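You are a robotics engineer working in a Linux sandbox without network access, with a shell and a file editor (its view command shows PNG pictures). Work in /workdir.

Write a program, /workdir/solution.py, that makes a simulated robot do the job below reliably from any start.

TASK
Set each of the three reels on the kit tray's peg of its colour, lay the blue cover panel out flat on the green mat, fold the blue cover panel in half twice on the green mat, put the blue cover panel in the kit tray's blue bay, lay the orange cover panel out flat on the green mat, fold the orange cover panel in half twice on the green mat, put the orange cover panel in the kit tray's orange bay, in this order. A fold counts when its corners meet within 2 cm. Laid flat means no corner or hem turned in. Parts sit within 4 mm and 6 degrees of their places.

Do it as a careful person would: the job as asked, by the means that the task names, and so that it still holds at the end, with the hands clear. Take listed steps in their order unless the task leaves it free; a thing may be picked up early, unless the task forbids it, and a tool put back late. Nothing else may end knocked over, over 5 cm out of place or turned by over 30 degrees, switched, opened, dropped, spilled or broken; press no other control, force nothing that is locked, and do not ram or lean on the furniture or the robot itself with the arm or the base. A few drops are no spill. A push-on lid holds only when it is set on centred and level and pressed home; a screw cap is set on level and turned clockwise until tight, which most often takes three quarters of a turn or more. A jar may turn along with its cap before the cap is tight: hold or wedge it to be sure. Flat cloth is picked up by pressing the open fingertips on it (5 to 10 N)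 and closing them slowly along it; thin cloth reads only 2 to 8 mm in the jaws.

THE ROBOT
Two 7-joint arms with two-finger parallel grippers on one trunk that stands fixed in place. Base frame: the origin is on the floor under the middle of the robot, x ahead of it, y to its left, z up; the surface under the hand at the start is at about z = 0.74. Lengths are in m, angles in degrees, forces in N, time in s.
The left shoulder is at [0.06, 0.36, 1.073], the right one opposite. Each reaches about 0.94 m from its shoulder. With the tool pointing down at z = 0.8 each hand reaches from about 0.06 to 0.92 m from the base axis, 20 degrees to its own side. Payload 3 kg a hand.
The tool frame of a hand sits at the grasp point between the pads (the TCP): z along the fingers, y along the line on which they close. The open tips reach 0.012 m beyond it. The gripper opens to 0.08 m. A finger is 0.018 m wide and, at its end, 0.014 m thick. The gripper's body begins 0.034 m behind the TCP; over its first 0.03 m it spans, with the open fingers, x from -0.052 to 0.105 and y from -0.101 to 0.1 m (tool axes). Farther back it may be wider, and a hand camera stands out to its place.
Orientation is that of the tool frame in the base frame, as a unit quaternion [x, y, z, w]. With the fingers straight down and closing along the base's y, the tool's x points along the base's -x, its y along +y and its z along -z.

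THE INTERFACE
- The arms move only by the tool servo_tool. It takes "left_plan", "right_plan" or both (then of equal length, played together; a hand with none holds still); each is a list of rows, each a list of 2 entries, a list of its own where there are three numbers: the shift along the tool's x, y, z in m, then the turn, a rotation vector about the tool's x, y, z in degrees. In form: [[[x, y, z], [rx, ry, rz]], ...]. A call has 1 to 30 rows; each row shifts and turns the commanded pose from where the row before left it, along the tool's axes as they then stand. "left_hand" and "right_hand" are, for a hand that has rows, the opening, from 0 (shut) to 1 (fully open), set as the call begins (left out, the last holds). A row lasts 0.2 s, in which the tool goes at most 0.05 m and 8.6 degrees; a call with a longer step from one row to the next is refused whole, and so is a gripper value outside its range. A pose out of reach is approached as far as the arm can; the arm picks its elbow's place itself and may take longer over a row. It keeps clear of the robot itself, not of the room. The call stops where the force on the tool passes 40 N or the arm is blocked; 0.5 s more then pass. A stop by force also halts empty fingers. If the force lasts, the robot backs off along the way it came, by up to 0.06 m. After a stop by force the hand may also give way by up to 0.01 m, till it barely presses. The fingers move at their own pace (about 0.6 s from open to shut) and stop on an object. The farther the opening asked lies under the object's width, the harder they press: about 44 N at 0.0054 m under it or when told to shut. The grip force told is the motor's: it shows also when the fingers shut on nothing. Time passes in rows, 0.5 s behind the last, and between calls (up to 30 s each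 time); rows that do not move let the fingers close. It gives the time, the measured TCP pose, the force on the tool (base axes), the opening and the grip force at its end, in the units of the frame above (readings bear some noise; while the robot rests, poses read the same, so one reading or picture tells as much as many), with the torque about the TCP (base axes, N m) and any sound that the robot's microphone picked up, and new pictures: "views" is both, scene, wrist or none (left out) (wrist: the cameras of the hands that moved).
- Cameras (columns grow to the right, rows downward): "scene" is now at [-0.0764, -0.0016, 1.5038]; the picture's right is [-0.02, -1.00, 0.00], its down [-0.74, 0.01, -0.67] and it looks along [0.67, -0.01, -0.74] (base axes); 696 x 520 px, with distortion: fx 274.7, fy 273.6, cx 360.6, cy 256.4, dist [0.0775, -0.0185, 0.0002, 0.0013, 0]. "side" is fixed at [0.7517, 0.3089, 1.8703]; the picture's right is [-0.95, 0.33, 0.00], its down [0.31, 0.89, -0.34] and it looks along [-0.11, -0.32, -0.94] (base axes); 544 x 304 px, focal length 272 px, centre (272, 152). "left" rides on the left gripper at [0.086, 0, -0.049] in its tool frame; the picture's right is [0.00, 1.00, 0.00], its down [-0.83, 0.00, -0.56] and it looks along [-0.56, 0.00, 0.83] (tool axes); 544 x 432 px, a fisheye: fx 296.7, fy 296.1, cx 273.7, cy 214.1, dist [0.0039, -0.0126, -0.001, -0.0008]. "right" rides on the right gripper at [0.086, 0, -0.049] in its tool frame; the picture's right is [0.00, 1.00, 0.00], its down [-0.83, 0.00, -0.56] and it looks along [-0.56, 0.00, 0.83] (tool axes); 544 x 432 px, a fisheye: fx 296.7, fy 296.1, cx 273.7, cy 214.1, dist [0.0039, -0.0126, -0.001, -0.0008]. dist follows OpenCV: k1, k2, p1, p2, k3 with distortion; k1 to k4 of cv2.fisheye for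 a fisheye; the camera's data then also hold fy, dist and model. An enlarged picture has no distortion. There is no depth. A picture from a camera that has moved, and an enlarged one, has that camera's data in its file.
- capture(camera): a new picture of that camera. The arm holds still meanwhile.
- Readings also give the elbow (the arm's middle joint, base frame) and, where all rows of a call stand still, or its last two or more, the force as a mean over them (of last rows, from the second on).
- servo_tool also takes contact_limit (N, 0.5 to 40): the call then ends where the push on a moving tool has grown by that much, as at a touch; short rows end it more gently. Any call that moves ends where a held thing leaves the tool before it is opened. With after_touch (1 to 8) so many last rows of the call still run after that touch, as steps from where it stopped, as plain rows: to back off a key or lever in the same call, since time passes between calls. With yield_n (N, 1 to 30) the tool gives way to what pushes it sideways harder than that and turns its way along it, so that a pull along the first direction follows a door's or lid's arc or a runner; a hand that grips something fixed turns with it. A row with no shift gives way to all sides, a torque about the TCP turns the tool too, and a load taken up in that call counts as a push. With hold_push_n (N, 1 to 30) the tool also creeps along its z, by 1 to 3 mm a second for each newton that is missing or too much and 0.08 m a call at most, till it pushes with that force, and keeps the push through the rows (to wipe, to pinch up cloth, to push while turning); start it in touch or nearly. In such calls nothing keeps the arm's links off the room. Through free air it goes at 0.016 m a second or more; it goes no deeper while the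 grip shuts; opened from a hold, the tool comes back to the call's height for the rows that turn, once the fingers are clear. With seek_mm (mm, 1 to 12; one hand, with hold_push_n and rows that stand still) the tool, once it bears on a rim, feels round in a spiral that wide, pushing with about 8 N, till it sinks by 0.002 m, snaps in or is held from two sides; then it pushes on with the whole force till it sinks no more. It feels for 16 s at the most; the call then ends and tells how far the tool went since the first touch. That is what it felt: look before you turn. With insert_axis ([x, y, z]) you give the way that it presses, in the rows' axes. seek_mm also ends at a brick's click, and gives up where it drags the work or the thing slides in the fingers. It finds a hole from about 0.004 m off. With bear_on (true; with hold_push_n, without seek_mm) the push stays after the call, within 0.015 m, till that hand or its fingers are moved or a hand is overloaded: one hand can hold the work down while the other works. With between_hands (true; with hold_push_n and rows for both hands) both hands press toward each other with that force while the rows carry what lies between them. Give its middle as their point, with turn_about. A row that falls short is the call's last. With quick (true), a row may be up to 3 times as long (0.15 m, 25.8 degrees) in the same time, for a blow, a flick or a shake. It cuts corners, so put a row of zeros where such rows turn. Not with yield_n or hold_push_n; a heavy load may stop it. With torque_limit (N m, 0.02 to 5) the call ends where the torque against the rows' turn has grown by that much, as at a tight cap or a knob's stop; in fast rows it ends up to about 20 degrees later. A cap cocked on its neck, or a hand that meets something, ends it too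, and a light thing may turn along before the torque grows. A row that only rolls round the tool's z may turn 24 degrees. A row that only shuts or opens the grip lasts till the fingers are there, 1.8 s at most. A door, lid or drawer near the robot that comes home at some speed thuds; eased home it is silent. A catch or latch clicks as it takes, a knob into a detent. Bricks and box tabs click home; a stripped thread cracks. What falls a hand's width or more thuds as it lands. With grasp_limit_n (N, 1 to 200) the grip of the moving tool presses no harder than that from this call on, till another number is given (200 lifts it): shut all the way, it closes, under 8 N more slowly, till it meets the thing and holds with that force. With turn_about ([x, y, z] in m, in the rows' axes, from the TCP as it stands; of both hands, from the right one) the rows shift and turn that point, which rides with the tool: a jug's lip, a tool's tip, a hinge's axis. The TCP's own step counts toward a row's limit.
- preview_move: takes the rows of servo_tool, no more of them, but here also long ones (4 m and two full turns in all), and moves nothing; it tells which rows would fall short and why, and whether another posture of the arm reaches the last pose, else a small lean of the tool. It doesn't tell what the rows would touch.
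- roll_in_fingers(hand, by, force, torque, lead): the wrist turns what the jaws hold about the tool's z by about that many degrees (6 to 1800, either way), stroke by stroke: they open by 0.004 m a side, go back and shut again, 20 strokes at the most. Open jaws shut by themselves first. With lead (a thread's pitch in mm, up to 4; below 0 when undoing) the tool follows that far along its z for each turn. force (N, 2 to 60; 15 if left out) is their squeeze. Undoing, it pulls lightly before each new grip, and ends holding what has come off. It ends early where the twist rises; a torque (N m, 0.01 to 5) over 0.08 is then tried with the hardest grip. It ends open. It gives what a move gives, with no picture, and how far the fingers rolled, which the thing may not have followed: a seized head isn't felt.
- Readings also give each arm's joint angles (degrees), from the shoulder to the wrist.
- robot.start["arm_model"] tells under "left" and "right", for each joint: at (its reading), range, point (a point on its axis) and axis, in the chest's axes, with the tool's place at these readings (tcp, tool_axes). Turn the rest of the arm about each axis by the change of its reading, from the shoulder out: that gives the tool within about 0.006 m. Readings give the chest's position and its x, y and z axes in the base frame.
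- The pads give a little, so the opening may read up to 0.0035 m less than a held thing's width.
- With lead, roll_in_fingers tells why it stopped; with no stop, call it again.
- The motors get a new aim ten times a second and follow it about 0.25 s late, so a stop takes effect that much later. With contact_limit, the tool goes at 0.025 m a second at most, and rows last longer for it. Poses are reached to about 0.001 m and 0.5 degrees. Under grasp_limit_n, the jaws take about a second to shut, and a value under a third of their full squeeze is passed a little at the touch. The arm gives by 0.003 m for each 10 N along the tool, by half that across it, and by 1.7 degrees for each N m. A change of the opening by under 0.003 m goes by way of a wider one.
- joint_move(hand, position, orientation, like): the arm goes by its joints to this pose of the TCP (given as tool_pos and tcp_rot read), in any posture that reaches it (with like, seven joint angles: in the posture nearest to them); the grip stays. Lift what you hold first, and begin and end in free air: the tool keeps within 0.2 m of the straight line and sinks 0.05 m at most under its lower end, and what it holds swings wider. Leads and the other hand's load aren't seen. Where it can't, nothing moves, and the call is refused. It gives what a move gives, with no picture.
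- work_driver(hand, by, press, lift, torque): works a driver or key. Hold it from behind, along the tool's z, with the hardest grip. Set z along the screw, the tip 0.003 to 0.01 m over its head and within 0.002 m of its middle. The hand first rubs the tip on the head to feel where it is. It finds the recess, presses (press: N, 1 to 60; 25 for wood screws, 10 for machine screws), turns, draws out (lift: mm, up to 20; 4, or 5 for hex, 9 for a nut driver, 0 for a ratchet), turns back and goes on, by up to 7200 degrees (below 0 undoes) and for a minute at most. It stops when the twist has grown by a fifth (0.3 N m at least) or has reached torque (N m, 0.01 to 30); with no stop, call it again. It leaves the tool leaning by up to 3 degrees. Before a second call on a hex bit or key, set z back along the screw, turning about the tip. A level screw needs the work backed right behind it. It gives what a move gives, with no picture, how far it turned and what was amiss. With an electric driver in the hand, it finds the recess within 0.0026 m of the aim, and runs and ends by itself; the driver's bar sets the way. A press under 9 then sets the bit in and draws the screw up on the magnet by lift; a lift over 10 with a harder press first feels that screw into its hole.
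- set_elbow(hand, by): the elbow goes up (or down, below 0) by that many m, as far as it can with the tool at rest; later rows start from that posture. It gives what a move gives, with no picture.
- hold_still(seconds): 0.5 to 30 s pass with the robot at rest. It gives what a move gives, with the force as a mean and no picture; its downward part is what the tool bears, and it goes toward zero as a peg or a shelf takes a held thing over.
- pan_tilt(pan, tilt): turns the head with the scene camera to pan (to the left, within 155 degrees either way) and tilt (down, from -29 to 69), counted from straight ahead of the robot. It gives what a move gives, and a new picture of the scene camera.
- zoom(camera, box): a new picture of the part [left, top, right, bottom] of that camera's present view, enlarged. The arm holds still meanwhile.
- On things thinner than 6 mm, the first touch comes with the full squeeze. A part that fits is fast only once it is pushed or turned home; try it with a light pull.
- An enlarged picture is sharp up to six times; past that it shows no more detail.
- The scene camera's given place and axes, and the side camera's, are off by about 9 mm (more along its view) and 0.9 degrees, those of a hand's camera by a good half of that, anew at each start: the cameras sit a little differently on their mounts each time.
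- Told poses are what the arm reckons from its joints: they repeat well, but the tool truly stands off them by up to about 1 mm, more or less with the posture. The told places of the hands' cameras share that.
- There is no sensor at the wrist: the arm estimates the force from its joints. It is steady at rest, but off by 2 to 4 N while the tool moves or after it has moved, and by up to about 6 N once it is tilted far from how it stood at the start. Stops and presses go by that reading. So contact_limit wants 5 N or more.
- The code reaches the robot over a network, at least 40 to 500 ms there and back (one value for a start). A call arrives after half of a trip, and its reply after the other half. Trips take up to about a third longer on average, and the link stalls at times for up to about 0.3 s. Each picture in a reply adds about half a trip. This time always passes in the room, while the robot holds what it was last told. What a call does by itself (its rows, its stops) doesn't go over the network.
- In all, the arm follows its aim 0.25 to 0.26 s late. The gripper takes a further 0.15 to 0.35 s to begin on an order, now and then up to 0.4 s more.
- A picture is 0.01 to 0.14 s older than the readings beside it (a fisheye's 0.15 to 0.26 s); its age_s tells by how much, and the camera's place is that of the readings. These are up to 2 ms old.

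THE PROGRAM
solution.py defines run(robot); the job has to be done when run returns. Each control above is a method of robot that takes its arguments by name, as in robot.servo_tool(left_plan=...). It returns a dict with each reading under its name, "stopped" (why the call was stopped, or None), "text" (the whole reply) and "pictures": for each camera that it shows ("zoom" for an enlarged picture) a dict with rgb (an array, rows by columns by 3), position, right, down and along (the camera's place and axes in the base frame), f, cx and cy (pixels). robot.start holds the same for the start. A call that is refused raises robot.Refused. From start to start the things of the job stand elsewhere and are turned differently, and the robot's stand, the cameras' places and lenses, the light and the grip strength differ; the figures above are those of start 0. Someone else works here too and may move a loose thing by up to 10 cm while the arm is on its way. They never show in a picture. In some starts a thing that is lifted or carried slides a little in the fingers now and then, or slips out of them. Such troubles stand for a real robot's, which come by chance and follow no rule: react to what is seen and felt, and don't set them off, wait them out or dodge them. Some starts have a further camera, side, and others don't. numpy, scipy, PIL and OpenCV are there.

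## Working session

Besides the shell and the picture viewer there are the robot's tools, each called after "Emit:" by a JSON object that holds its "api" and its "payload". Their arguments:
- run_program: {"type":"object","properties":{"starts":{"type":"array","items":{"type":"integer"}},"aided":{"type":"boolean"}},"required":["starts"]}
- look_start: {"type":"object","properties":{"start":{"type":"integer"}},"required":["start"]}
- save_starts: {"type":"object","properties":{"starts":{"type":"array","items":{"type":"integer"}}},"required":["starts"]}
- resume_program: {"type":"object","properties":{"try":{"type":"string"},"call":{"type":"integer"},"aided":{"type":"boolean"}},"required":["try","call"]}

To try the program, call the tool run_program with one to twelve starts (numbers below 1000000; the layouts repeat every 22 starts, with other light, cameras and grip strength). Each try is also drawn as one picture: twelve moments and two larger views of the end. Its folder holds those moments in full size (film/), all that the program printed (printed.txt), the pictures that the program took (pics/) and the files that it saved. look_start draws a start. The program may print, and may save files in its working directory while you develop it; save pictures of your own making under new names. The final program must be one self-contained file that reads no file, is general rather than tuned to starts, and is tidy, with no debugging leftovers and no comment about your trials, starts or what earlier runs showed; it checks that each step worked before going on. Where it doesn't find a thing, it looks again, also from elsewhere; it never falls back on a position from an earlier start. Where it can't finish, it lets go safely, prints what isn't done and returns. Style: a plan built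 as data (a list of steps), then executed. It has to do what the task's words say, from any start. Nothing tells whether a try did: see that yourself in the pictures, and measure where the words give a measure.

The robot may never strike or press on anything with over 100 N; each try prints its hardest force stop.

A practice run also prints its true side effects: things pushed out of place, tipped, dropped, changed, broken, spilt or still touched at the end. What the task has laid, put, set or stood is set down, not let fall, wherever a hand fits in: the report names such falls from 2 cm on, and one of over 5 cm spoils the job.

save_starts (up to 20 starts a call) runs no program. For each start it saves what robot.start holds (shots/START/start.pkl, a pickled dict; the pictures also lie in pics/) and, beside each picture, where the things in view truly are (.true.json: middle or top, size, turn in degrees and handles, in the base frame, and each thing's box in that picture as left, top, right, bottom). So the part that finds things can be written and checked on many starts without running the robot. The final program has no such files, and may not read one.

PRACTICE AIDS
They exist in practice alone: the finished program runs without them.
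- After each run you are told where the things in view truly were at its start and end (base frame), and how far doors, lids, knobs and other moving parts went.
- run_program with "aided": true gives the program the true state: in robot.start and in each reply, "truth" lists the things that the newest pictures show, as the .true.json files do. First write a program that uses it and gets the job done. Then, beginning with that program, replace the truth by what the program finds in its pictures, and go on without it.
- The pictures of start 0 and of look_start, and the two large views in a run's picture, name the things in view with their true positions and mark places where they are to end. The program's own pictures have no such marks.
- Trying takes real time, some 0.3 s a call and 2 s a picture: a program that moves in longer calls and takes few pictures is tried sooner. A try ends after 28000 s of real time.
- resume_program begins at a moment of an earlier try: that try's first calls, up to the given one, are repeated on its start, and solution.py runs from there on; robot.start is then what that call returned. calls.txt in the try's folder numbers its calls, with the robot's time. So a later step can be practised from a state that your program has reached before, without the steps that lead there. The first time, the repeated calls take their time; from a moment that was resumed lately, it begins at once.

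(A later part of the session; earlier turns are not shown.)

View /workdir/dev/s.png

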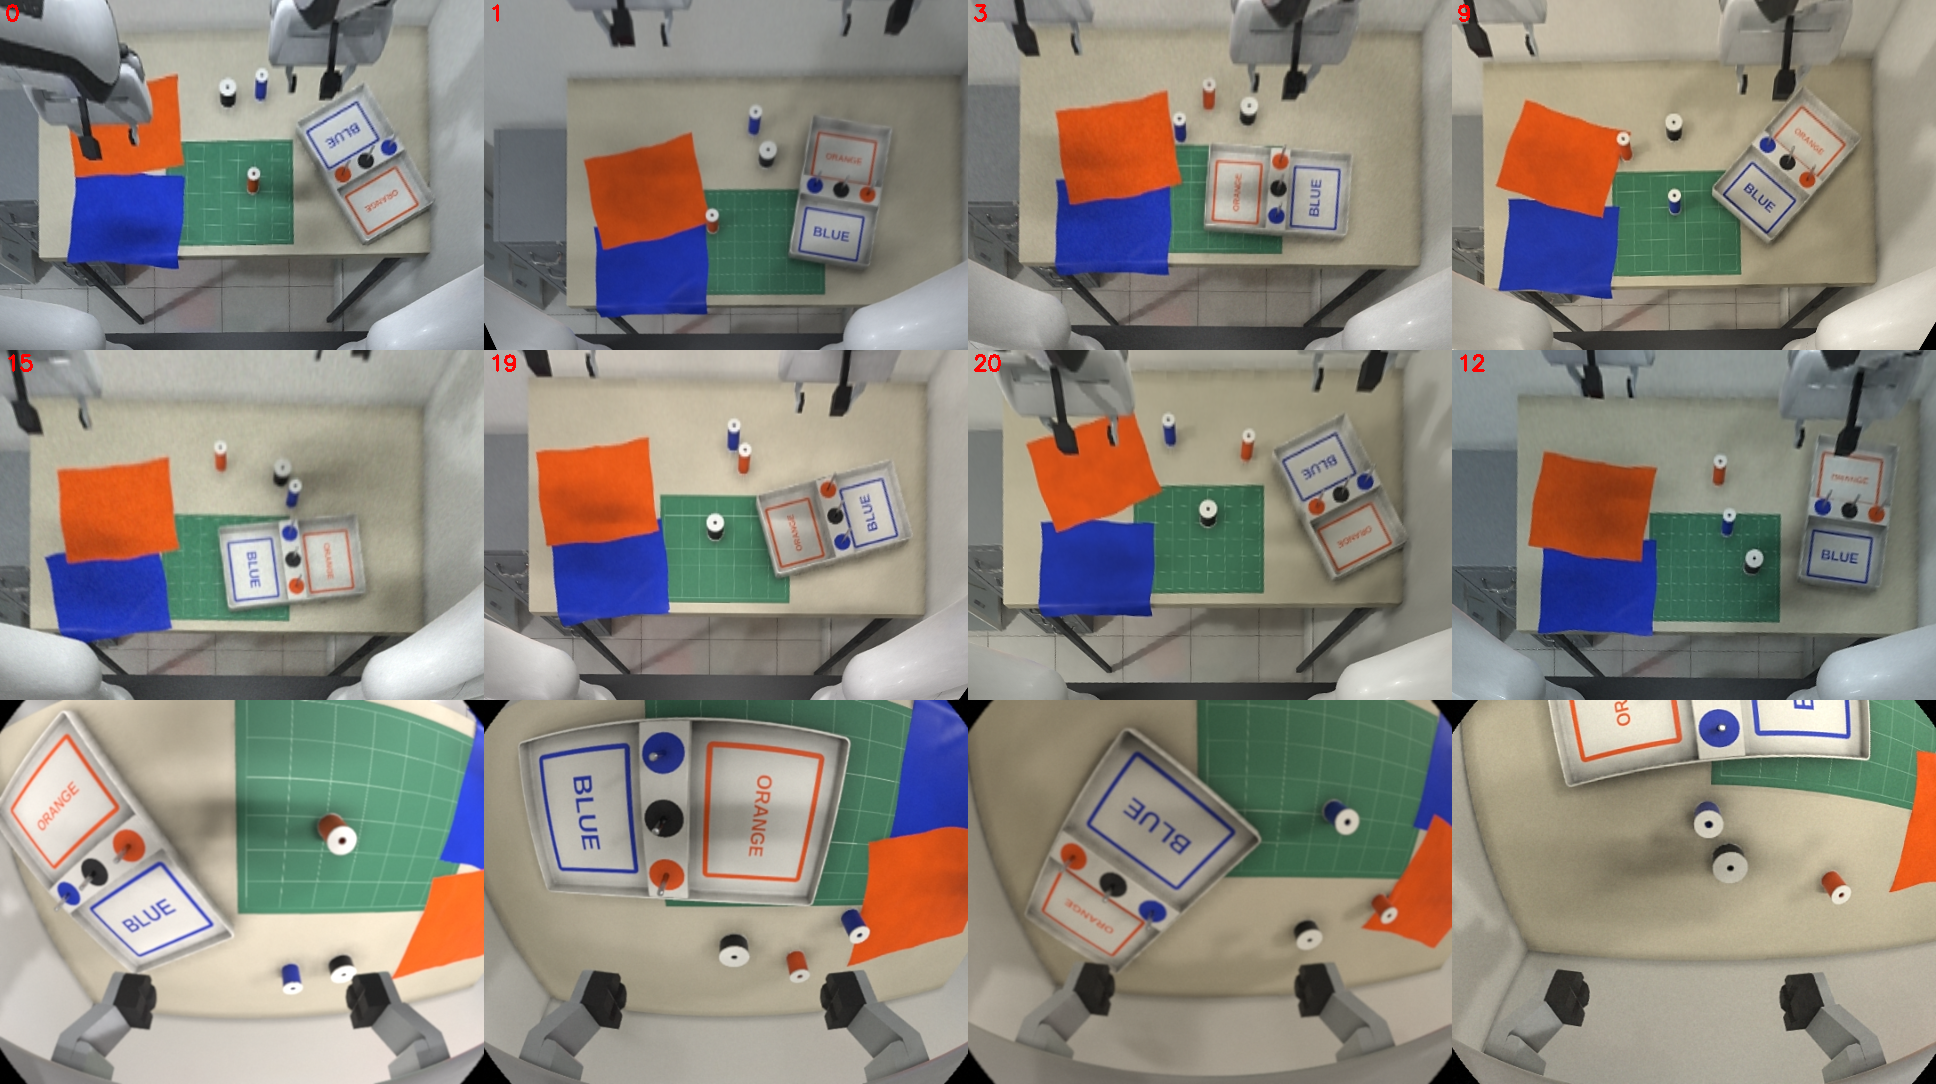

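```bash
mkdir -p /workdir/src && cd /workdir
cat > src/a_base.py <<'E'
"""Kit job: three reels onto their pegs, two cover panels folded twice and put into their bays."""
import math

import cv2
import numpy as np
from scipy.optimize import least_squares
from scipy.spatial.transform import Rotation

# Sizes of the furniture, the parts and the robot (m).
TABLE_Z, MAT_Z = 0.740, 0.742
MAT_HALF = np.array([0.160, 0.195])
TABLE_FROM_MAT = np.array([[-0.19, -0.60], [0.51, 0.58]])
PANEL = np.array([0.28, 0.34])
TRAY_HALF = np.array([0.118, 0.206])
BAY_Z, STRIP_Z, PEG_Z = 0.744, 0.754, 0.810
BAY_AT = {'blue': -0.115, 'orange': 0.115}
PEG_AT = (-0.075, 0.0, 0.075)
REELS = {'orange': (0.018, 0.050), 'blue': (0.018, 0.050), 'black': (0.025, 0.034)}  # radius, height
HANDS = ('left', 'right')
SIDE = {'left': 1, 'right': -1}
SHOULDER = {hand: np.array([0.06, 0.36 * SIDE[hand]]) for hand in HANDS}
TIP = 0.0124  # height of the TCP when the fingertips touch a surface
DOWN = Rotation.from_quat([0, 1, 0, 0])
REST = [[0, 0, 0], [0, 0, 0]]


class Trouble(Exception):
    """A step did not go as it should."""


def unit(v):
    return np.asarray(v, float) / np.linalg.norm(v)


def heading(v):
    return math.degrees(math.atan2(v[1], v[0]))


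def towards(degrees):
    return np.array([math.cos(math.radians(degrees)), math.sin(math.radians(degrees))])


def left_of(v):
    return np.array([-v[1], v[0]])


def turned(points, degrees):
    u = towards(degrees)
    return np.asarray(points, float) @ np.array([u, left_of(u)])


def wrap(degrees, middle=0.0, period=360.0):
    return (degrees - middle + period / 2) % period - period / 2 + middle


def reach(hand, xy):
    return float(np.linalg.norm(np.asarray(xy)[:2] - SHOULDER[hand]))


def pose(xy, z, yaw=0.0, pitch=0.0, roll=0.0):
    """Tool pointing down; at yaw 0 the camera is on the robot's side and the jaws close along y."""
    return np.array([xy[0], xy[1], z, yaw, pitch, roll], float)


def raised(q, dz):
    return q + [0, 0, dz, 0, 0, 0]


def attitude(q):
    return Rotation.from_euler('z', q[3], degrees=True) * DOWN * Rotation.from_euler('YX', q[4:], degrees=True)


class Arms:
    """Moves the two hands through poses given in the base frame."""

    def __init__(self, robot):
        self.robot = robot
        self.state = dict(robot.start)

    def call(self, control, **arguments):
        reply = getattr(self.robot, control)(**arguments)
        self.state.update(reply)
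        return reply

    def at(self, hand):
        turn = Rotation.from_quat(self.state[hand + '_tcp_rot'])
        yaw = wrap(heading(turn.as_matrix()[:2, 1]) - 90, -60 * SIDE[hand])
        tilt = (attitude(pose((0, 0), 0, yaw)).inv() * turn).as_euler('YXZ', degrees=True)
        return np.array([*self.state[hand + '_tool_pos'], yaw, *tilt[:2]])

    def width(self, hand):
        return self.state[hand + '_gripper_width']

    def push(self, hand):
        return self.state[hand + '_ft_force'][2]

    def play(self, ways, rest=0, jaws=None, **options):
        """One row from each pose of a hand's way to the next. Tells why it stopped, if it did."""
        rows = {}
        for hand, way in ways.items():
            rows[hand] = []
            for a, b in zip(way[:-1], way[1:]):
                back = attitude(a).inv()
                rows[hand].append([back.apply(b[:3] - a[:3]).tolist(),
                                   (back * attitude(b)).as_rotvec(degrees=True).tolist()])
            rows[hand] += [REST] * rest
            if jaws is not None:
                options[hand + '_hand'] = float(np.clip(jaws / 0.08, 0, 1))
        for first in range(0, max(map(len, rows.values())), 30):
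            reply = self.call('servo_tool', **{hand + '_plan': r[first:first + 30] for hand, r in rows.items()}, **options)
            if reply['stopped']:
                return reply['stopped']
        return None

    def glide(self, goals, step=0.045, turn=8.0, **options):
        """Goes through each hand's list of poses in straight lines, the hands in step."""
        ways = {hand: [self.at(hand)] for hand in goals}
        for leg in zip(*goals.values()):
            shifts = [goal - way[-1] for goal, way in zip(leg, ways.values())]
            count = max(max(np.linalg.norm(d[:3]) / step, np.linalg.norm(d[3:]) / turn) for d in shifts)
            for goal, way in zip(leg, ways.values()):
                way.extend(np.linspace(way[-1], goal, max(1, math.ceil(count - 1e-6)) + 1)[1:])
        return self.play(ways, **options)

    def move(self, goals, **options):
        """A glide that has to arrive."""
        stopped = self.glide(goals, **options)
        if stopped:
            raise Trouble('a move was stopped: ' + stopped)
        for hand, way in goals.items():
            if np.linalg.norm(self.at(hand)[:3] - way[-1][:3]) > 0.012:
                raise Trouble(f'the {hand} hand fell short of {np.round(way[-1], 3)}')

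    def go(self, hand, *way, **options):
        self.move({hand: way}, **options)

    def wait(self, hands, rows=1, **options):
        return self.play({hand: [] for hand in hands}, rest=rows, **options)

    def lift(self, hands, z, **options):
        """Straight up to that height, unless the hand is higher already."""
        goals = {hand: [raised(self.at(hand), z - self.at(hand)[2])] for hand in hands if self.at(hand)[2] < z - 0.005}
        if goals:
            self.glide(goals, **options)

    def travel(self, goals, **options):
        """Empty hands, briskly, above everything on the table."""
        self.lift(goals, 0.86)
        self.move({hand: [q, q] for hand, q in goals.items()}, step=0.08, turn=16.0, quick=True, **options)

    def park(self, hands=HANDS):
        """Clear of the table and of the head camera's view of it."""
        goals = {hand: pose((0.53, 0.29 * SIDE[hand]), 1.17, -70 * SIDE[hand]) for hand in hands}
        goals = {hand: q for hand, q in goals.items() if np.linalg.norm(self.at(hand)[:3] - q[:3]) > 0.02}
        if goals:
            self.travel(goals, jaws=0.08)
E
cat > dev/d1.py <<'E'
import pickle
LOG=[]
def shot(a,tag,cam,box=None):
    r=a.call('capture',camera=cam) if box is None else a.call('zoom',camera=cam,box=[int(v) for v in box])
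    p=dict(r['pictures'][cam if box is None else 'zoom']); f=f'{len(LOG):03d}_{tag}.png'; cv2.imwrite('my_'+f,p['rgb'][...,::-1]); p.pop('rgb')
    LOG.append(dict(tag=tag,file='my_'+f,cam=cam,pic=p,truth=r.get('truth'),state={k:v for k,v in a.state.items() if k.endswith(('_pos','_rot','_width'))}))
    pickle.dump(LOG,open('log.pkl','wb')); return p
TR={}
def T(a,name):
    for t in a.state.get('truth',[]): TR[t['name']]=t
    return TR[name]
def box_of(pic,lo,hi):
    pts=np.array([[x,y,0.742] for x in (lo[0],hi[0]) for y in (lo[1],hi[1])])-pic['position']
    u=pic['cx']+pic['f']*(pts@pic['right'])/(pts@pic['along']); v=pic['cy']+pic['f']*(pts@pic['down'])/(pts@pic['along'])
    return [max(0,u.min()),max(0,v.min()),min(695,u.max()),min(519,v.max())]
NAME={'orange':'orange thread reel','blue':'blue thread reel','black':'elastic reel'}
def body(robot):
    a=Arms(robot); mat=np.array(T(a,'green mat')['top'][:2]); sp=robot.start['pictures']['scene']
    a.park(); shot(a,'scene','scene')
    ALL=box_of(sp,mat+[-0.2,-0.6],mat+[0.5,0.58]); RB=box_of(sp,mat+[-0.2,-0.6],mat+[0.5,0.2])
    shot(a,'all','scene',ALL); shot(a,'rightpart','scene',RB); shot(a,'mat','scene',box_of(sp,mat-0.22,mat+0.22)); T(a,'kit tray')
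    a.travel({'left':pose(mat+[0,0.06],0.95,-90)}); shot(a,'cal','left'); a.park(['left'])
    for yaw in (0,90,180):
        a.travel({'right':pose(mat-0.05*towards(yaw),0.95,yaw)}); shot(a,'cal','right')
    reel=lambda c: np.array(T(a,NAME[c])['centre'])
    for c in sorted(REELS,key=lambda c:reach('right',reel(c))):
        rad,H=REELS[c]; p=reel(c); others=[reel(o)[:2] for o in REELS if o!=c]
        if reach('right',p)>0.77:
            h=min(HANDS,key=lambda h:reach(h,p)+0.03*SIDE[h]); u=unit(p[:2]-SHOULDER[h]); yaw=heading(u)-180*SIDE[h]; top=p[2]+H/2
            pitch=float(np.interp(reach(h,p),[0.77,0.83,0.87],[10,25,38]))
            if h=='left': a.park(['right'])
            a.travel({h:pose(p[:2]-u*0.05,top+0.09,yaw,pitch)},jaws=0.08); shot(a,'far_'+c,h)
            g=pose(p,top-0.012,yaw,pitch); a.go(h,pose(p[:2]-u*0.012,top+0.025,yaw,pitch),g); a.wait([h],3,jaws=0)
            print('far',c,h,round(reach(h,p),3),pitch,'w',a.width(h),'err',np.round(a.at(h)[:3]-g[:3],4))
            spot=mat+[0.08,0.0]; tr=np.array(T(a,'kit tray')['centre'][:2])
            if np.linalg.norm(tr-mat)<0.25: spot=mat+[0.06,0.085]
            a.go(h,raised(g,0.02)+np.r_[-u*0.02,0,0,0,0],pose(p[:2]-u*0.05,top+0.06,yaw,pitch),pose(spot,top+0.06,yaw,pitch),pose(spot,g[2]+0.012,yaw,pitch),step=0.03)
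            print(a.glide({h:[pose(spot,MAT_Z+H-0.0125,yaw,pitch)]},contact_limit=6)); a.wait([h],2,jaws=0.08); a.lift([h],0.87); shot(a,'set_'+c,h)
            print('set',T(a,NAME[c])['tilt'],np.round(reel(c)-[*spot,0],4))
            if h=='left': a.park([h])
            p=reel(c)
        h='right'; top=p[2]+H/2; t=T(a,'kit tray'); peg=np.array(t['centre'][:2])+towards(t['yaw'])*dict(orange=.075,black=0,blue=-.075)[c]
        yaw2=wrap(t['yaw'],45,180)
        def room(yaw):
            tips=[p[:2]+s*0.047*towards(yaw+90) for s in (-1,1)]
            return min(0.07,min(np.linalg.norm(f-o) for f in tips for o in others))-abs(yaw-yaw2)*1e-5
        yaw=max(np.arange(-30,151,15),key=room)
        a.travel({h:pose(p,top+0.10,yaw)},jaws=0.08); shot(a,'over_'+c,h); p=reel(c)
        dz=0.008 if c!='black' else 0.005
        a.go(h,pose(p,top+0.03,yaw),pose(p,top-dz,yaw)); a.wait([h],3,jaws=0); w=a.width(h)
        z=PEG_Z+H-dz
        a.go(h,pose(p,z+0.03,yaw),pose(peg,z+0.06,yaw2),step=0.035); shot(a,'peg_'+c,h)
        t=T(a,'kit tray'); peg=np.array(t['centre'][:2])+towards(t['yaw'])*dict(orange=.075,black=0,blue=-.075)[c]
        print('held',c,'w',w,'off',np.round(reel(c)-a.at(h)[:3],4),'tilt',T(a,NAME[c])['tilt'])
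        err=dict(orange=0,black=0.0015,blue=0.003)[c]*towards(30)
        a.go(h,pose(peg+err,z+0.008,yaw2))
        s=a.glide({h:[pose(peg+err,z-0.015,yaw2)]},contact_limit=6); print(' in',err.round(4),s and s[:60],'foot',round(a.at(h)[2]+dz-H,4),a.state['right_ft_force'])
        if s:
            r=a.call('servo_tool',right_plan=[REST]*3,hold_push_n=8,seek_mm=6); print(' seek',r['stopped'],[l for l in r['text'].split('\n') if not l.startswith(('left_','right_','chest','head'))][:4],np.round(a.at(h)[:3]-[*peg,H-dz],4))
        q=a.at(h); q[2]=0.740+H-dz
        s=a.glide({h:[q]},contact_limit=6); print(' down',s and s[:40],'foot',round(a.at(h)[2]+dz-H,4),a.state['right_ft_force'])
        a.wait([h],2,jaws=0.08); a.lift([h],0.90); shot(a,'on_'+c,h); t=T(a,'kit tray'); peg=np.array(t['centre'][:2])+towards(t['yaw'])*dict(orange=.075,black=0,blue=-.075)[c]
        print(' on',np.round(reel(c)-[*peg,H/2],4),'tilt',T(a,NAME[c])['tilt'])
    a.park(); shot(a,'reels_on','scene',RB); t=T(a,'kit tray'); c=np.array(t['centre'][:2])
    if np.linalg.norm(c-mat)<0.35:
        h='right'; yaw=wrap(t['yaw'],45,180); d=wrap(90-t['yaw'],0,180)
        if yaw+d>200 or yaw+d<-60: yaw=wrap(yaw+180,60)
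        g=pose(c,0.804,yaw); a.travel({h:raised(g,0.07)},jaws=0.04); shot(a,'trayover',h); a.go(h,g); a.wait([h],3,jaws=0); f0=a.push(h)
        a.go(h,raised(g,0.01),step=0.005,rest=2); shot(a,'traylift',h); print('tray',a.width(h),a.push(h)-f0,T(a,'kit tray'))
        e=pose(mat+[0.07,-0.38],0.804,yaw+d); a.go(h,raised(e,0.01),step=0.015,turn=4,rest=1); a.go(h,e,step=0.005); a.wait([h],2,jaws=0.04); a.lift([h],0.9); shot(a,'trayset',h); print(e,T(a,'kit tray'))
def run(robot):
    try: body(robot)
    except Trouble as e: print('TROUBLE',e)
E
cat src/a_base.py dev/d1.py > solution.py
```

```text
(no output)
```

Emit:
{"api": "run_program", "payload": {"starts": [0,1,3,9,15,20,12,19], "aided": true}}

```text
start 0: the program ran to its end; ended at 86 s after 52 calls; force stops 0; side effects: none; picture: runs/043_start0/film.png
truly, at the start (base frame, m): kit tray middle [0.657, -0.388, 0.775], turned 120.0 degrees; orange thread reel middle [0.601, -0.057, 0.767], turned 143.0 degrees; blue thread reel middle [0.888, -0.082, 0.765], turned -56.0 degrees; elastic reel middle [0.875, 0.017, 0.757], turned 139.0 degrees; blue cover panel middle [0.517, 0.331, 0.74], its own corners [[0.384, 0.517, 0.737], [0.377, 0.177, 0.711], [0.642, 0.15, 0.742], [0.664, 0.491, 0.741]], 100% lying open; green mat top [0.59, 0.015, 0.742], turned -90.0 degrees; kit tray's blue bay top [0.757, -0.331, 0.744], turned 120.0 degrees; orange cover panel middle [0.797, 0.333, 0.741], its own corners [[0.959, 0.171, 0.74], [0.925, 0.51, 0.74], [0.644, 0.49, 0.743], [0.678, 0.152, 0.742]], 100% lying open; kit tray's orange bay top [0.557, -0.446, 0.744], turned 120.0 degrees
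truly, at the end (base frame, m): kit tray middle [0.657, -0.388, 0.775], turned 120.0 degrees; orange thread reel middle [0.619, -0.321, 0.791], turned 142.0 degrees; blue thread reel middle [0.697, -0.456, 0.791], turned -55.0 degrees; elastic reel middle [0.875, 0.017, 0.757], turned 139.0 degrees; blue cover panel middle [0.517, 0.331, 0.74], its own corners [[0.384, 0.517, 0.737], [0.377, 0.177, 0.711], [0.642, 0.15, 0.742], [0.664, 0.491, 0.741]], 100% lying open; green mat top [0.59, 0.015, 0.742], turned -90.0 degrees; kit tray's blue bay top [0.757, -0.331, 0.744], turned 120.0 degrees; orange cover panel middle [0.797, 0.333, 0.741], its own corners [[0.959, 0.171, 0.74], [0.925, 0.51, 0.74], [0.644, 0.49, 0.743], [0.678, 0.152, 0.742]], 100% lying open; kit tray's orange bay top [0.557, -0.446, 0.744], turned 120.0 degrees
held orange w 0.0351 off [ 0.0001  0.0003 -0.0175] tilt 0
 in [0. 0.] stopped in row 1 (right hand): the force on the tool changed foot 0.8065 [0.3, 0.4, -1.6]
 seek stopped in row 3 (right hand): it sank and bears again, or is held from two sides; the commanded pose is now the measured one ['time_s: 33.6', "right joints allow a turn about the tool's z of: [270.0, -130.0]", 'the right tool went since the first touch: [-0.0008, 0.0003, -0.0403]', 'stopped in row 3 (right hand): it sank and bears again, or is held from two sides; the commanded pose is now the measured one'] [-0.0012  0.0014  0.766 ]
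 down stopped in row 1 (right hand): the force foot 0.766 [0.8, -0.2, -1.8]
 on [-5.00e-04  2.00e-03  7.66e-01] tilt 0
far blue right 0.873 38.0 w 0.0344 err [ 0.0004 -0.0006  0.0003]
None
set 0 [-0.001  0.     0.767]
held blue w 0.0353 off [ 0.001  -0.0002 -0.0168] tilt 1
 in [0.0026 0.0015] stopped in row 1 (right hand): the force on the tool changed foot 0.8097 [0.5, -0.7, -1.8]
 seek stopped in row 3 (right hand): it sank and bears again, or is held from two sides; the commanded pose is now the measured one ['time_s: 75.5', "right joints allow a turn about the tool's z of: [280.0, -110.0]", 'the right tool went since the first touch: [-0.0015, -0.0042, -0.044]', 'stopped in row 3 (right hand): it sank and bears again, or is held from two sides; the commanded pose is now the measured one'] [ 0.0019 -0.0025  0.7658]
 down stopped in row 1 (right hand): the force foot 0.7658 [0.3, 0.1, -0.5]
 on [ 0.0025 -0.003   0.766 ] tilt 0
TROUBLE the right hand fell short of [8.75000e-01 1.70000e-02 7.62000e-01 2.04824e+02 3.80000e+01 0.00000e+00]

start 1: the program ran to its end; ended at 75 s after 58 calls; force stops 1, the hardest at 40 N; side effects: sk black reel is still touched; picture: runs/043_start1/film.png
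truly, at the start (base frame, m): kit tray middle [0.573, -0.367, 0.777], turned -100.0 degrees; orange thread reel middle [0.483, 0.008, 0.767], turned 112.0 degrees; blue thread reel middle [0.779, -0.116, 0.765], turned -84.0 degrees; elastic reel middle [0.687, -0.154, 0.757], turned 28.0 degrees; blue cover panel middle [0.36, 0.196, 0.739], its own corners [[0.226, 0.366, 0.705], [0.232, 0.026, 0.718], [0.503, 0.03, 0.742], [0.488, 0.371, 0.742]], 100% lying open; green mat top [0.44, -0.135, 0.742], turned -90.0 degrees; kit tray's blue bay top [0.459, -0.348, 0.746], turned -100.0 degrees; orange cover panel middle [0.593, 0.208, 0.741], its own corners [[0.777, 0.072, 0.74], [0.693, 0.402, 0.74], [0.418, 0.341, 0.743], [0.502, 0.011, 0.742]], 100% lying open; kit tray's orange bay top [0.687, -0.386, 0.745], turned -100.0 degrees
truly, at the end (base frame, m): kit tray middle [0.572, -0.366, 0.777], turned -102.0 degrees; orange thread reel middle [0.557, -0.443, 0.792], turned 115.0 degrees; blue thread reel middle [0.588, -0.29, 0.793], turned -79.0 degrees; elastic reel middle [0.573, -0.366, 0.785], turned 47.0 degrees; blue cover panel middle [0.36, 0.196, 0.739], its own corners [[0.226, 0.366, 0.705], [0.232, 0.026, 0.718], [0.503, 0.03, 0.742], [0.488, 0.371, 0.742]], 100% lying open; green mat top [0.44, -0.135, 0.742], turned -90.0 degrees; kit tray's blue bay top [0.459, -0.343, 0.746], turned -102.0 degrees; orange cover panel middle [0.593, 0.208, 0.741], its own corners [[0.777, 0.072, 0.74], [0.693, 0.402, 0.74], [0.418, 0.341, 0.743], [0.502, 0.011, 0.742]], 100% lying open; kit tray's orange bay top [0.685, -0.389, 0.745], turned -102.0 degrees
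held orange w 0.0353 off [-0.0002 -0.001  -0.0174] tilt 0
 in [0. 0.] stopped in row 1 (right hand): the force on the tool changed foot 0.8105 [-0.9, -0.1, -0.7]
 seek stopped in row 3 (right hand): it sank and bears again, or is held from two sides; the commanded pose is now the measured one ['time_s: 29.4', "right joints allow a turn about the tool's z of: [250.0, -160.0]", 'the right tool went since the first touch: [0.0, -0.0019, -0.0412]', 'stopped in row 3 (right hand): it sank and bears again, or is held from two sides; the commanded pose is now the measured one'] [ 5.000e-04 -3.200e-03  7.671e-01]
 down stopped in row 1 (right hand): the force foot 0.7671 [-0.3, -1.5, 0.4]
 on [ 0.     -0.0031  0.767 ] tilt 1
held black w 0.0493 off [ 0.0002 -0.0008 -0.0117] tilt 1
 in [0.0013 0.0007] stopped in row 1 (right hand): the force on the tool changed foot 0.809 [1.6, -0.6, 0.1]
 seek stopped in row 3 (right hand): it sank and bears again, or is held from two sides; the commanded pose is now the measured one ['time_s: 48.0', "right joints allow a turn about the tool's z of: [240.0, -170.0]", 'the right tool went since the first touch: [-0.0003, -0.0006, -0.0407]', 'stopped in row 3 (right hand): it sank and bears again, or is held from two sides; the commanded pose is now the measured one'] [ 1.000e-03 -5.000e-04  7.677e-01]
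 down stopped in row 1 (right hand): the force foot 0.7677 [0.8, 0.1, -1.3]
 on [0.001 0.    0.768] tilt 1
held blue w 0.035 off [ 0.0004 -0.0004 -0.0179] tilt 0
 in [0.0026 0.0015] stopped in row 1 (right hand): the force on the tool changed foot 0.8104 [0.8, 0.2, -1.6]
 seek stopped in row 3 (right hand): it sank and bears again, or is held from two sides; the commanded pose is now the measured one ['time_s: 66.6', "right joints allow a turn about the tool's z of: [230.0, -180.0]", 'the right tool went since the first touch: [0.0002, 0.0006, -0.04]', 'stopped in row 3 (right hand): it sank and bears again, or is held from two sides; the commanded pose is now the measured one'] [0.0026 0.0033 0.7687]
 down stopped in row 1 (right hand): the force foot 0.7687 [-0.4, -0.9, 1.3]
 on [4.00e-04 2.60e-03 7.68e-01] tilt 1
TROUBLE a move was stopped: stopped in row 2 (right hand): the force on the tool passed its limit at 40 N (the readings are from after the stop); the commanded pose is now the measured one

start 3: the program ran to its end; ended at 143 s after 78 calls; force stops 1, the hardest at 40 N; side effects: sk black reel is still touched; picture: runs/043_start3/film.png
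truly, at the start (base frame, m): kit tray middle [0.55, -0.21, 0.777], turned -4.0 degrees; orange thread reel middle [0.819, -0.009, 0.765], turned -60.0 degrees; blue thread reel middle [0.723, 0.074, 0.765], turned 174.0 degrees; elastic reel middle [0.781, -0.124, 0.757], turned 43.0 degrees; blue cover panel middle [0.46, 0.274, 0.739], its own corners [[0.326, 0.45, 0.714], [0.33, 0.109, 0.714], [0.597, 0.103, 0.742], [0.594, 0.445, 0.742]], 100% lying open; green mat top [0.54, -0.035, 0.742], turned -90.0 degrees; kit tray's blue bay top [0.542, -0.325, 0.746], turned -4.0 degrees; orange cover panel middle [0.687, 0.26, 0.741], its own corners [[0.863, 0.114, 0.74], [0.798, 0.449, 0.74], [0.52, 0.402, 0.743], [0.585, 0.068, 0.742]], 100% lying open; kit tray's orange bay top [0.557, -0.094, 0.746], turned -4.0 degrees
truly, at the end (base frame, m): kit tray middle [0.548, -0.21, 0.777], turned -4.0 degrees; orange thread reel middle [0.626, -0.215, 0.793], turned -64.0 degrees; blue thread reel middle [0.471, -0.205, 0.793], turned 169.0 degrees; elastic reel middle [0.548, -0.211, 0.785], turned 39.0 degrees; blue cover panel middle [0.46, 0.274, 0.739], its own corners [[0.326, 0.45, 0.714], [0.33, 0.109, 0.714], [0.597, 0.103, 0.742], [0.594, 0.445, 0.742]], 100% lying open; green mat top [0.54, -0.035, 0.742], turned -90.0 degrees; kit tray's blue bay top [0.541, -0.326, 0.746], turned -4.0 degrees; orange cover panel middle [0.687, 0.26, 0.741], its own corners [[0.863, 0.114, 0.74], [0.798, 0.449, 0.74], [0.52, 0.402, 0.743], [0.585, 0.068, 0.742]], 100% lying open; kit tray's orange bay top [0.556, -0.095, 0.746], turned -4.0 degrees
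es; the commanded pose is now the measured one ['time_s: 42.8', "right joints allow a turn about the tool's z of: [140.0, -270.0]", 'the right tool went since the first touch: [-0.0028, -0.0006, -0.0004]', 'stopped in row 3 (right hand): it sank and bears again, or is held from two sides; the commanded pose is now the measured one'] [-2.200e-03  1.000e-04  7.688e-01]
 down stopped in row 1 (right hand): the force foot 0.7688 [-0.5, -0.6, 0.8]
 on [0.    0.    0.768] tilt 0
far blue left 0.722 10.0 w 0.0346 err [ 0.     -0.0002  0.    ]
stopped in row 1 (left hand): the force on the tool changed by as much as was asked; the commanded pose now lies on the row's line, as far along as the tool got
set 0 [-0.     0.     0.767]
held blue w 0.0354 off [-0.0011  0.0003 -0.0175] tilt 0
 in [0.0026 0.0015] stopped in row 1 (right hand): the force on the tool changed foot 0.8121 [-1.0, 0.9, 1.2]
 seek stopped in row 3 (right hand): it sank and bears again, or is held from two sides; the commanded pose is now the measured one ['time_s: 89.4', "right joints allow a turn about the tool's z of: [140.0, -280.0]", 'the right tool went since the first touch: [-0.0047, -0.0023, -0.0436]', 'stopped in row 3 (right hand): it sank and bears again, or is held from two sides; the commanded pose is now the measured one'] [-1.500e-03 -1.000e-04  7.683e-01]
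 down stopped in row 1 (right hand): the force foot 0.7683 [-1.1, -0.6, 0.9]
 on [-2.20e-03 -2.00e-04  7.68e-01] tilt 0
far orange right 0.836 27.025019547419035 w 0.0354 err [-0.0005 -0.0002  0.001 ]
None
set 0 [-0.     0.     0.767]
held orange w 0.0356 off [-0.0007  0.0003 -0.0162] tilt 0
 in [0. 0.] stopped in row 1 (right hand): the force on the tool changed foot 0.8084 [0.9, 1.0, 3.1]
 seek stopped in row 3 (right hand): it sank and bears again, or is held from two sides; the commanded pose is now the measured one ['time_s: 130.3', "right joints allow a turn about the tool's z of: [140.0, -260.0]", 'the right tool went since the first touch: [0.0023, 0.0004, -0.0405]', 'stopped in row 3 (right hand): it sank and bears again, or is held from two sides; the commanded pose is now the measured one'] [3.80e-03 4.00e-04 7.68e-01]
 down stopped in row 1 (right hand): the force foot 0.7679 [1.5, -1.2, 1.4]
 on [3.20e-03 2.00e-04 7.68e-01] tilt 0
TROUBLE a move was stopped: stopped in row 2 (right hand): the force on the tool passed its limit at 40 N (the readings are from after the stop); the commanded pose is now the measured one

start 9: the program ran to its end; ended at 143 s after 74 calls; force stops 0; side effects: none; picture: runs/043_start9/film.png
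truly, at the start (base frame, m): kit tray middle [0.647, -0.317, 0.776], turned -132.0 degrees; orange thread reel middle [0.7, 0.163, 0.765], turned 152.0 degrees; blue thread reel middle [0.532, 0.018, 0.767], turned -61.0 degrees; elastic reel middle [0.765, 0.017, 0.757], turned 91.0 degrees; blue cover panel middle [0.421, 0.371, 0.74], its own corners [[0.292, 0.561, 0.74], [0.277, 0.222, 0.71], [0.54, 0.187, 0.744], [0.571, 0.527, 0.741]], 100% lying open; green mat top [0.49, 0.015, 0.742], turned -90.0 degrees; kit tray's blue bay top [0.561, -0.239, 0.746], turned -132.0 degrees; orange cover panel middle [0.69, 0.361, 0.741], its own corners [[0.771, 0.148, 0.74], [0.878, 0.472, 0.74], [0.612, 0.566, 0.741], [0.51, 0.24, 0.741]], 100% lying open; kit tray's orange bay top [0.732, -0.394, 0.745], turned -132.0 degrees
truly, at the end (base frame, m): kit tray middle [0.643, -0.315, 0.776], turned -132.0 degrees; orange thread reel middle [0.59, -0.373, 0.792], turned 154.0 degrees; blue thread reel middle [0.696, -0.258, 0.793], turned -57.0 degrees; elastic reel middle [0.642, -0.315, 0.784], turned 93.0 degrees; blue cover panel middle [0.421, 0.371, 0.74], its own corners [[0.292, 0.561, 0.74], [0.277, 0.222, 0.71], [0.54, 0.187, 0.744], [0.571, 0.527, 0.741]], 100% lying open; green mat top [0.49, 0.015, 0.742], turned -90.0 degrees; kit tray's blue bay top [0.557, -0.237, 0.746], turned -132.0 degrees; orange cover panel middle [0.69, 0.361, 0.741], its own corners [[0.771, 0.148, 0.74], [0.878, 0.472, 0.74], [0.612, 0.566, 0.741], [0.51, 0.24, 0.741]], 100% lying open; kit tray's orange bay top [0.728, -0.393, 0.745], turned -132.0 degrees
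held blue w 0.0345 off [-0.0003 -0.0007 -0.0167] tilt 0
 in [0.0026 0.0015] None foot 0.7943 [-0.4, -1.6, 0.5]
 down stopped in row 2 (right hand): the force foot 0.7671 [0.3, -0.1, -0.6]
 on [0.0008 0.0023 0.768 ] tilt 0
far black right 0.799 17.36776878726598 w 0.0497 err [0.0001 0.0003 0.0003]
None
set 0 [0.    0.    0.759]
held black w 0.0481 off [ 0.0005 -0.0005 -0.0122] tilt 0
 in [0.0013 0.0007] stopped in row 1 (right hand): the force on the tool changed foot 0.8079 [-1.1, -1.7, -0.9]
 seek None ['time_s: 90.0', "right joints allow a turn about the tool's z of: [200.0, -200.0]", 'the right tool went since the first touch: [-0.006, 0.002, -0.0001]'] [-0.0056  0.0021  0.7669]
 down stopped in row 1 (right hand): the force foot 0.767 [-1.2, -1.2, 0.4]
 on [-0.001  0.     0.767] tilt 0
far orange left 0.67 10.0 w 0.035 err [ 0.0003 -0.0001  0.0005]
stopped in row 1 (left hand): the force on the tool changed by as much as was asked; the commanded pose now lies on the row's line, as far along as the tool got
set 0 [0.    0.    0.767]
held orange w 0.0345 off [ 0.0003  0.0005 -0.0164] tilt 1
 in [0. 0.] stopped in row 1 (right hand): the force on the tool changed foot 0.8089 [-0.3, -1.4, 0.6]
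 seek stopped in row 3 (right hand): it sank and bears again, or is held from two sides; the commanded pose is now the measured one ['time_s: 135.2', "right joints allow a turn about the tool's z of: [210.0, -200.0]", 'the right tool went since the first touch: [-0.0019, -0.0014, -0.0399]', 'stopped in row 3 (right hand): it sank and bears again, or is held from two sides; the commanded pose is now the measured one'] [-0.0019 -0.0019  0.7667]
 down stopped in row 1 (right hand): the force foot 0.7667 [-0.3, -1.8, -0.1]
 on [-0.0028 -0.0023  0.767 ] tilt 0

start 15: the program ran to its end; ended at 109 s after 65 calls; force stops 1, the hardest at 40 N; side effects: sk black reel is still touched; picture: runs/043_start15/film.png
truly, at the start (base frame, m): kit tray middle [0.496, -0.183, 0.777], turned -173.0 degrees; orange thread reel middle [0.796, 0.03, 0.765], turned -173.0 degrees; blue thread reel middle [0.691, -0.184, 0.765], turned 1.0 degrees; elastic reel middle [0.761, -0.151, 0.757], turned 135.0 degrees; blue cover panel middle [0.415, 0.367, 0.739], its own corners [[0.269, 0.511, 0.688], [0.305, 0.177, 0.74], [0.583, 0.226, 0.74], [0.514, 0.56, 0.741]], 100% lying open; green mat top [0.49, 0.015, 0.742], turned -90.0 degrees; kit tray's blue bay top [0.481, -0.069, 0.747], turned -173.0 degrees; orange cover panel middle [0.656, 0.342, 0.741], its own corners [[0.824, 0.187, 0.74], [0.777, 0.524, 0.74], [0.497, 0.493, 0.742], [0.544, 0.156, 0.742]], 100% lying open; kit tray's orange bay top [0.511, -0.298, 0.745], turned -173.0 degrees
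truly, at the end (base frame, m): kit tray middle [0.496, -0.183, 0.777], turned -173.0 degrees; orange thread reel middle [0.418, -0.194, 0.793], turned -165.0 degrees; blue thread reel middle [0.573, -0.173, 0.793], turned 8.0 degrees; elastic reel middle [0.497, -0.183, 0.785], turned 142.0 degrees; blue cover panel middle [0.415, 0.367, 0.739], its own corners [[0.269, 0.511, 0.688], [0.305, 0.177, 0.74], [0.583, 0.226, 0.74], [0.514, 0.56, 0.741]], 100% lying open; green mat top [0.49, 0.015, 0.742], turned -90.0 degrees; kit tray's blue bay top [0.481, -0.069, 0.747], turned -173.0 degrees; orange cover panel middle [0.656, 0.342, 0.741], its own corners [[0.824, 0.187, 0.74], [0.777, 0.524, 0.74], [0.497, 0.493, 0.742], [0.544, 0.156, 0.742]], 100% lying open; kit tray's orange bay top [0.511, -0.298, 0.745], turned -173.0 degrees
held blue w 0.0355 off [-0.0013 -0.0007 -0.0172] tilt 0
 in [0.0026 0.0015] None foot 0.7954 [-0.5, 0.6, -1.0]
 down stopped in row 2 (right hand): the force foot 0.7688 [-1.0, -0.4, -0.3]
 on [0.0026 0.0009 0.768 ] tilt 1
held black w 0.0479 off [-0.0004  0.0005 -0.0123] tilt 0
 in [0.0013 0.0007] None foot 0.7942 [-0.5, -0.3, 0.6]
 down stopped in row 2 (right hand): the force foot 0.7685 [-0.1, 0.4, 0.5]
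 on [0.    0.    0.768] tilt 1
far orange right 0.833 25.956857135167514 w 0.035 err [-0.0007  0.0006  0.    ]
stopped in row 1 (right hand): the force on the tool changed by as much as was asked; the commanded pose now lies on the row's line, as far along as the tool got
set 0 [0.001 0.001 0.767]
held orange w 0.0352 off [ 0.0007 -0.0001 -0.0153] tilt 0
 in [0. 0.] stopped in row 1 (right hand): the force on the tool changed foot 0.8092 [0.1, 0.1, -0.8]
 seek stopped in row 3 (right hand): it sank and bears again, or is held from two sides; the commanded pose is now the measured one ['time_s: 96.7', "right joints allow a turn about the tool's z of: [150.0, -270.0]", 'the right tool went since the first touch: [-0.0015, -0.0009, -0.0395]', 'stopped in row 3 (right hand): it sank and bears again, or is held from two sides; the commanded pose is now the measured one'] [-0.002  -0.0008  0.7675]
 down stopped in row 1 (right hand): the force foot 0.7675 [0.5, -0.2, 0.6]
 on [-0.0036 -0.0019  0.768 ] tilt 1
TROUBLE a move was stopped: stopped in row 2 (right hand): the force on the tool passed its limit at 40 N (the readings are from after the stop); the commanded pose is now the measured one

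start 20: the program ran to its end; ended at 41 s after 32 calls; force stops 0; side effects: none; picture: runs/043_start20/film.png
truly, at the start (base frame, m): kit tray middle [0.696, -0.395, 0.775], turned 117.0 degrees; orange thread reel middle [0.836, -0.127, 0.765], turned 139.0 degrees; blue thread reel middle [0.882, 0.098, 0.765], turned 132.0 degrees; elastic reel middle [0.647, -0.013, 0.759], turned -49.0 degrees; blue cover panel middle [0.505, 0.322, 0.739], its own corners [[0.377, 0.501, 0.711], [0.387, 0.162, 0.699], [0.638, 0.148, 0.742], [0.643, 0.489, 0.742]], 99% lying open; green mat top [0.59, 0.015, 0.742], turned -90.0 degrees; kit tray's blue bay top [0.799, -0.343, 0.744], turned 117.0 degrees; orange cover panel middle [0.8, 0.329, 0.741], its own corners [[0.999, 0.216, 0.74], [0.878, 0.534, 0.74], [0.612, 0.441, 0.742], [0.733, 0.122, 0.742]], 100% lying open; kit tray's orange bay top [0.593, -0.447, 0.744], turned 117.0 degrees
truly, at the end (base frame, m): kit tray middle [0.696, -0.395, 0.775], turned 117.0 degrees; orange thread reel middle [0.803, -0.108, 0.758], turned 29.0 degrees; blue thread reel middle [0.882, 0.098, 0.765], turned 132.0 degrees; elastic reel middle [0.697, -0.395, 0.783], turned -51.0 degrees; blue cover panel middle [0.505, 0.322, 0.739], its own corners [[0.377, 0.501, 0.711], [0.387, 0.162, 0.699], [0.638, 0.148, 0.742], [0.643, 0.489, 0.742]], 99% lying open; green mat top [0.59, 0.015, 0.742], turned -90.0 degrees; kit tray's blue bay top [0.799, -0.343, 0.744], turned 117.0 degrees; orange cover panel middle [0.8, 0.329, 0.741], its own corners [[0.999, 0.216, 0.74], [0.878, 0.534, 0.74], [0.612, 0.441, 0.742], [0.733, 0.122, 0.742]], 100% lying open; kit tray's orange bay top [0.593, -0.447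, 0.744], turned 117.0 degrees
held black w 0.0484 off [ 0.0007 -0.0018 -0.012 ] tilt 0
 in [0.0013 0.0007] stopped in row 1 (right hand): the force on the tool changed foot 0.8074 [-0.1, 1.6, 1.3]
 seek stopped in row 3 (right hand): it sank and bears again, or is held from two sides; the commanded pose is now the measured one ['time_s: 29.0', "right joints allow a turn about the tool's z of: [270.0, -120.0]", 'the right tool went since the first touch: [-0.001, -0.0001, -0.0404]', 'stopped in row 3 (right hand): it sank and bears again, or is held from two sides; the commanded pose is now the measured one'] [-3.000e-04  1.200e-03  7.661e-01]
 down stopped in row 1 (right hand): the force foot 0.7661 [1.5, 1.5, 1.8]
 on [0.001 0.    0.766] tilt 0
far orange right 0.81 20.05631932872401 w 0.0357 err [-0.0002  0.0001 -0.0005]
TROUBLE a move was stopped: stopped in row 12 (right hand): the held thing left the tool; the commanded pose is now the measured one

start 12: the program ran to its end; ended at 88 s after 54 calls; force stops 0; side effects: none; picture: runs/043_start12/film.png
truly, at the start (base frame, m): kit tray middle [0.639, -0.469, 0.775], turned -97.0 degrees; orange thread reel middle [0.749, -0.094, 0.765], turned 39.0 degrees; blue thread reel middle [0.598, -0.12, 0.767], turned 58.0 degrees; elastic reel middle [0.492, -0.195, 0.759], turned -102.0 degrees; blue cover panel middle [0.434, 0.261, 0.741], its own corners [[0.291, 0.44, 0.74], [0.288, 0.098, 0.738], [0.569, 0.088, 0.743], [0.572, 0.429, 0.74]], 100% lying open; green mat top [0.49, -0.085, 0.742], turned -90.0 degrees; kit tray's blue bay top [0.524, -0.455, 0.744], turned -97.0 degrees; orange cover panel middle [0.663, 0.282, 0.741], its own corners [[0.784, 0.087, 0.74],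 [0.828, 0.425, 0.74], [0.55, 0.47, 0.741], [0.506, 0.132, 0.741]], 100% lying open; kit tray's orange bay top [0.753, -0.483, 0.744], turned -97.0 degrees
truly, at the end (base frame, m): kit tray middle [0.63, -0.467, 0.775], turned -97.0 degrees; orange thread reel middle [0.62, -0.544, 0.791], turned 32.0 degrees; blue thread reel middle [0.64, -0.39, 0.791], turned 51.0 degrees; elastic reel middle [0.629, -0.467, 0.783], turned -112.0 degrees; blue cover panel middle [0.434, 0.261, 0.741], its own corners [[0.291, 0.44, 0.74], [0.288, 0.098, 0.738], [0.569, 0.088, 0.743], [0.572, 0.429, 0.74]], 100% lying open; green mat top [0.49, -0.085, 0.742], turned -90.0 degrees; kit tray's blue bay top [0.515, -0.453, 0.744], turned -97.0 degrees; orange cover panel middle [0.663, 0.282, 0.741], its own corners [[0.784, 0.087, 0.74], [0.828, 0.425, 0.74], [0.55, 0.47, 0.741], [0.506, 0.132, 0.741]], 100% lying open; kit tray's orange bay top [0.744, -0.481, 0.744], turned -97.0 degrees
held black w 0.0483 off [-0.0004  0.0005 -0.0118] tilt 1
 in [0.0013 0.0007] stopped in row 1 (right hand): the force on the tool changed foot 0.8068 [-0.1, -1.0, -0.2]
 seek None ['time_s: 43.9', "right joints allow a turn about the tool's z of: [250.0, -150.0]", 'the right tool went since the first touch: [-0.0105, 0.0024, -0.0001]'] [-0.0094  0.0023  0.7654]
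 down stopped in row 1 (right hand): the force foot 0.7654 [-0.2, -1.9, 0.7]
 on [-0.001  0.     0.766] tilt 0
held blue w 0.0353 off [-0.0007 -0.0007 -0.0167] tilt 0
 in [0.0026 0.0015] stopped in row 1 (right hand): the force on the tool changed foot 0.8081 [-0.5, -0.4, 0.7]
 seek stopped in row 3 (right hand): it sank and bears again, or is held from two sides; the commanded pose is now the measured one ['time_s: 63.2', "right joints allow a turn about the tool's z of: [240.0, -160.0]", 'the right tool went since the first touch: [-0.0019, 0.0013, -0.0417]', 'stopped in row 3 (right hand): it sank and bears again, or is held from two sides; the commanded pose is now the measured one'] [5.000e-04 3.700e-03 7.663e-01]
 down stopped in row 1 (right hand): the force foot 0.7663 [0.8, -1.0, 0.4]
 on [0.0009 0.0026 0.766 ] tilt 0
held orange w 0.035 off [-0.0004 -0.0019 -0.017 ] tilt 0
 in [0. 0.] None foot 0.7951 [-1.6, -4.0, 0.7]
 down stopped in row 2 (right hand): the force foot 0.7659 [0.9, -4.0, 2.8]
 on [-0.0009 -0.0026  0.766 ] tilt 0

start 19: the program ran to its end; ended at 109 s after 66 calls; force stops 1, the hardest at 40 N; side effects: sk black reel is still touched; picture: runs/043_start19/film.png
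truly, at the start (base frame, m): kit tray middle [0.617, -0.355, 0.776], turned 16.0 degrees; orange thread reel middle [0.778, -0.089, 0.765], turned 7.0 degrees; blue thread reel middle [0.846, -0.058, 0.765], turned 23.0 degrees; elastic reel middle [0.588, -0.005, 0.759], turned 12.0 degrees; blue cover panel middle [0.473, 0.31, 0.74], its own corners [[0.321, 0.467, 0.709], [0.349, 0.13, 0.738], [0.629, 0.156, 0.743], [0.587, 0.495, 0.74]], 100% lying open; green mat top [0.54, -0.035, 0.742], turned -90.0 degrees; kit tray's blue bay top [0.648, -0.466, 0.745], turned 16.0 degrees; orange cover panel middle [0.703, 0.349, 0.741], its own corners [[0.872, 0.194, 0.74], [0.823, 0.532, 0.74], [0.543, 0.499, 0.742], [0.592, 0.162, 0.743]], 100% lying open; kit tray's orange bay top [0.586, -0.244, 0.746], turned 16.0 degrees
truly, at the end (base frame, m): kit tray middle [0.614, -0.356, 0.776], turned 15.0 degrees; orange thread reel middle [0.688, -0.336, 0.792], turned 7.0 degrees; blue thread reel middle [0.539, -0.377, 0.792], turned 23.0 degrees; elastic reel middle [0.614, -0.357, 0.784], turned 14.0 degrees; blue cover panel middle [0.473, 0.31, 0.74], its own corners [[0.321, 0.467, 0.709], [0.349, 0.13, 0.738], [0.629, 0.156, 0.743], [0.587, 0.495, 0.74]], 100% lying open; green mat top [0.54, -0.035, 0.742], turned -90.0 degrees; kit tray's blue bay top [0.644, -0.468, 0.745], turned 15.0 degrees; orange cover panel middle [0.703, 0.349, 0.741], its own corners [[0.872, 0.194, 0.74], [0.823, 0.532, 0.74], [0.543, 0.499, 0.742], [0.592, 0.162, 0.743]], 100% lying open; kit tray's orange bay top [0.583, -0.245, 0.746], turned 15.0 degrees
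held black w 0.0491 off [-0.0008  0.     -0.0121] tilt 0
 in [0.0013 0.0007] stopped in row 1 (right hand): the force on the tool changed foot 0.8084 [-1.0, -0.1, 0.9]
 seek None ['time_s: 45.4', "right joints allow a turn about the tool's z of: [170.0, -230.0]", 'the right tool went since the first touch: [-0.0037, -0.0028, -0.0002]'] [-0.0026 -0.0026  0.7674]
 down stopped in row 1 (right hand): the force foot 0.7675 [-0.4, -0.4, -0.1]
 on [0.    0.    0.767] tilt 0
held orange w 0.035 off [ 0.001   0.0008 -0.0169] tilt 0
 in [0. 0.] None foot 0.7947 [3.2, -1.3, 1.1]
 down stopped in row 2 (right hand): the force foot 0.7671 [-0.6, 0.4, 1.3]
 on [1.60e-03 6.00e-04 7.67e-01] tilt 0
far blue right 0.842 28.90694765527151 w 0.0354 err [ 0.0005 -0.0007 -0.0002]
None
set 0 [-0.001  0.     0.767]
held blue w 0.0351 off [ 0.      0.0005 -0.0166] tilt 0
 in [0.0026 0.0015] stopped in row 1 (right hand): the force on the tool changed foot 0.8103 [-0.4, -0.4, 1.0]
 seek stopped in row 3 (right hand): it sank and bears again, or is held from two sides; the commanded pose is now the measured one ['time_s: 99.8', "right joints allow a turn about the tool's z of: [180.0, -230.0]", 'the right tool went since the first touch: [-0.0055, -0.0039, -0.0436]', 'stopped in row 3 (right hand): it sank and bears again, or is held from two sides; the commanded pose is now the measured one'] [-0.0028 -0.0018  0.7668]
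 down stopped in row 1 (right hand): the force foot 0.7668 [0.9, -0.1, 1.3]
 on [-0.0026 -0.0016  0.767 ] tilt 0
TROUBLE a move was stopped: stopped in row 2 (right hand): the force on the tool passed its limit at 40 N (the readings are from after the stop); the commanded pose is now the measured one
```

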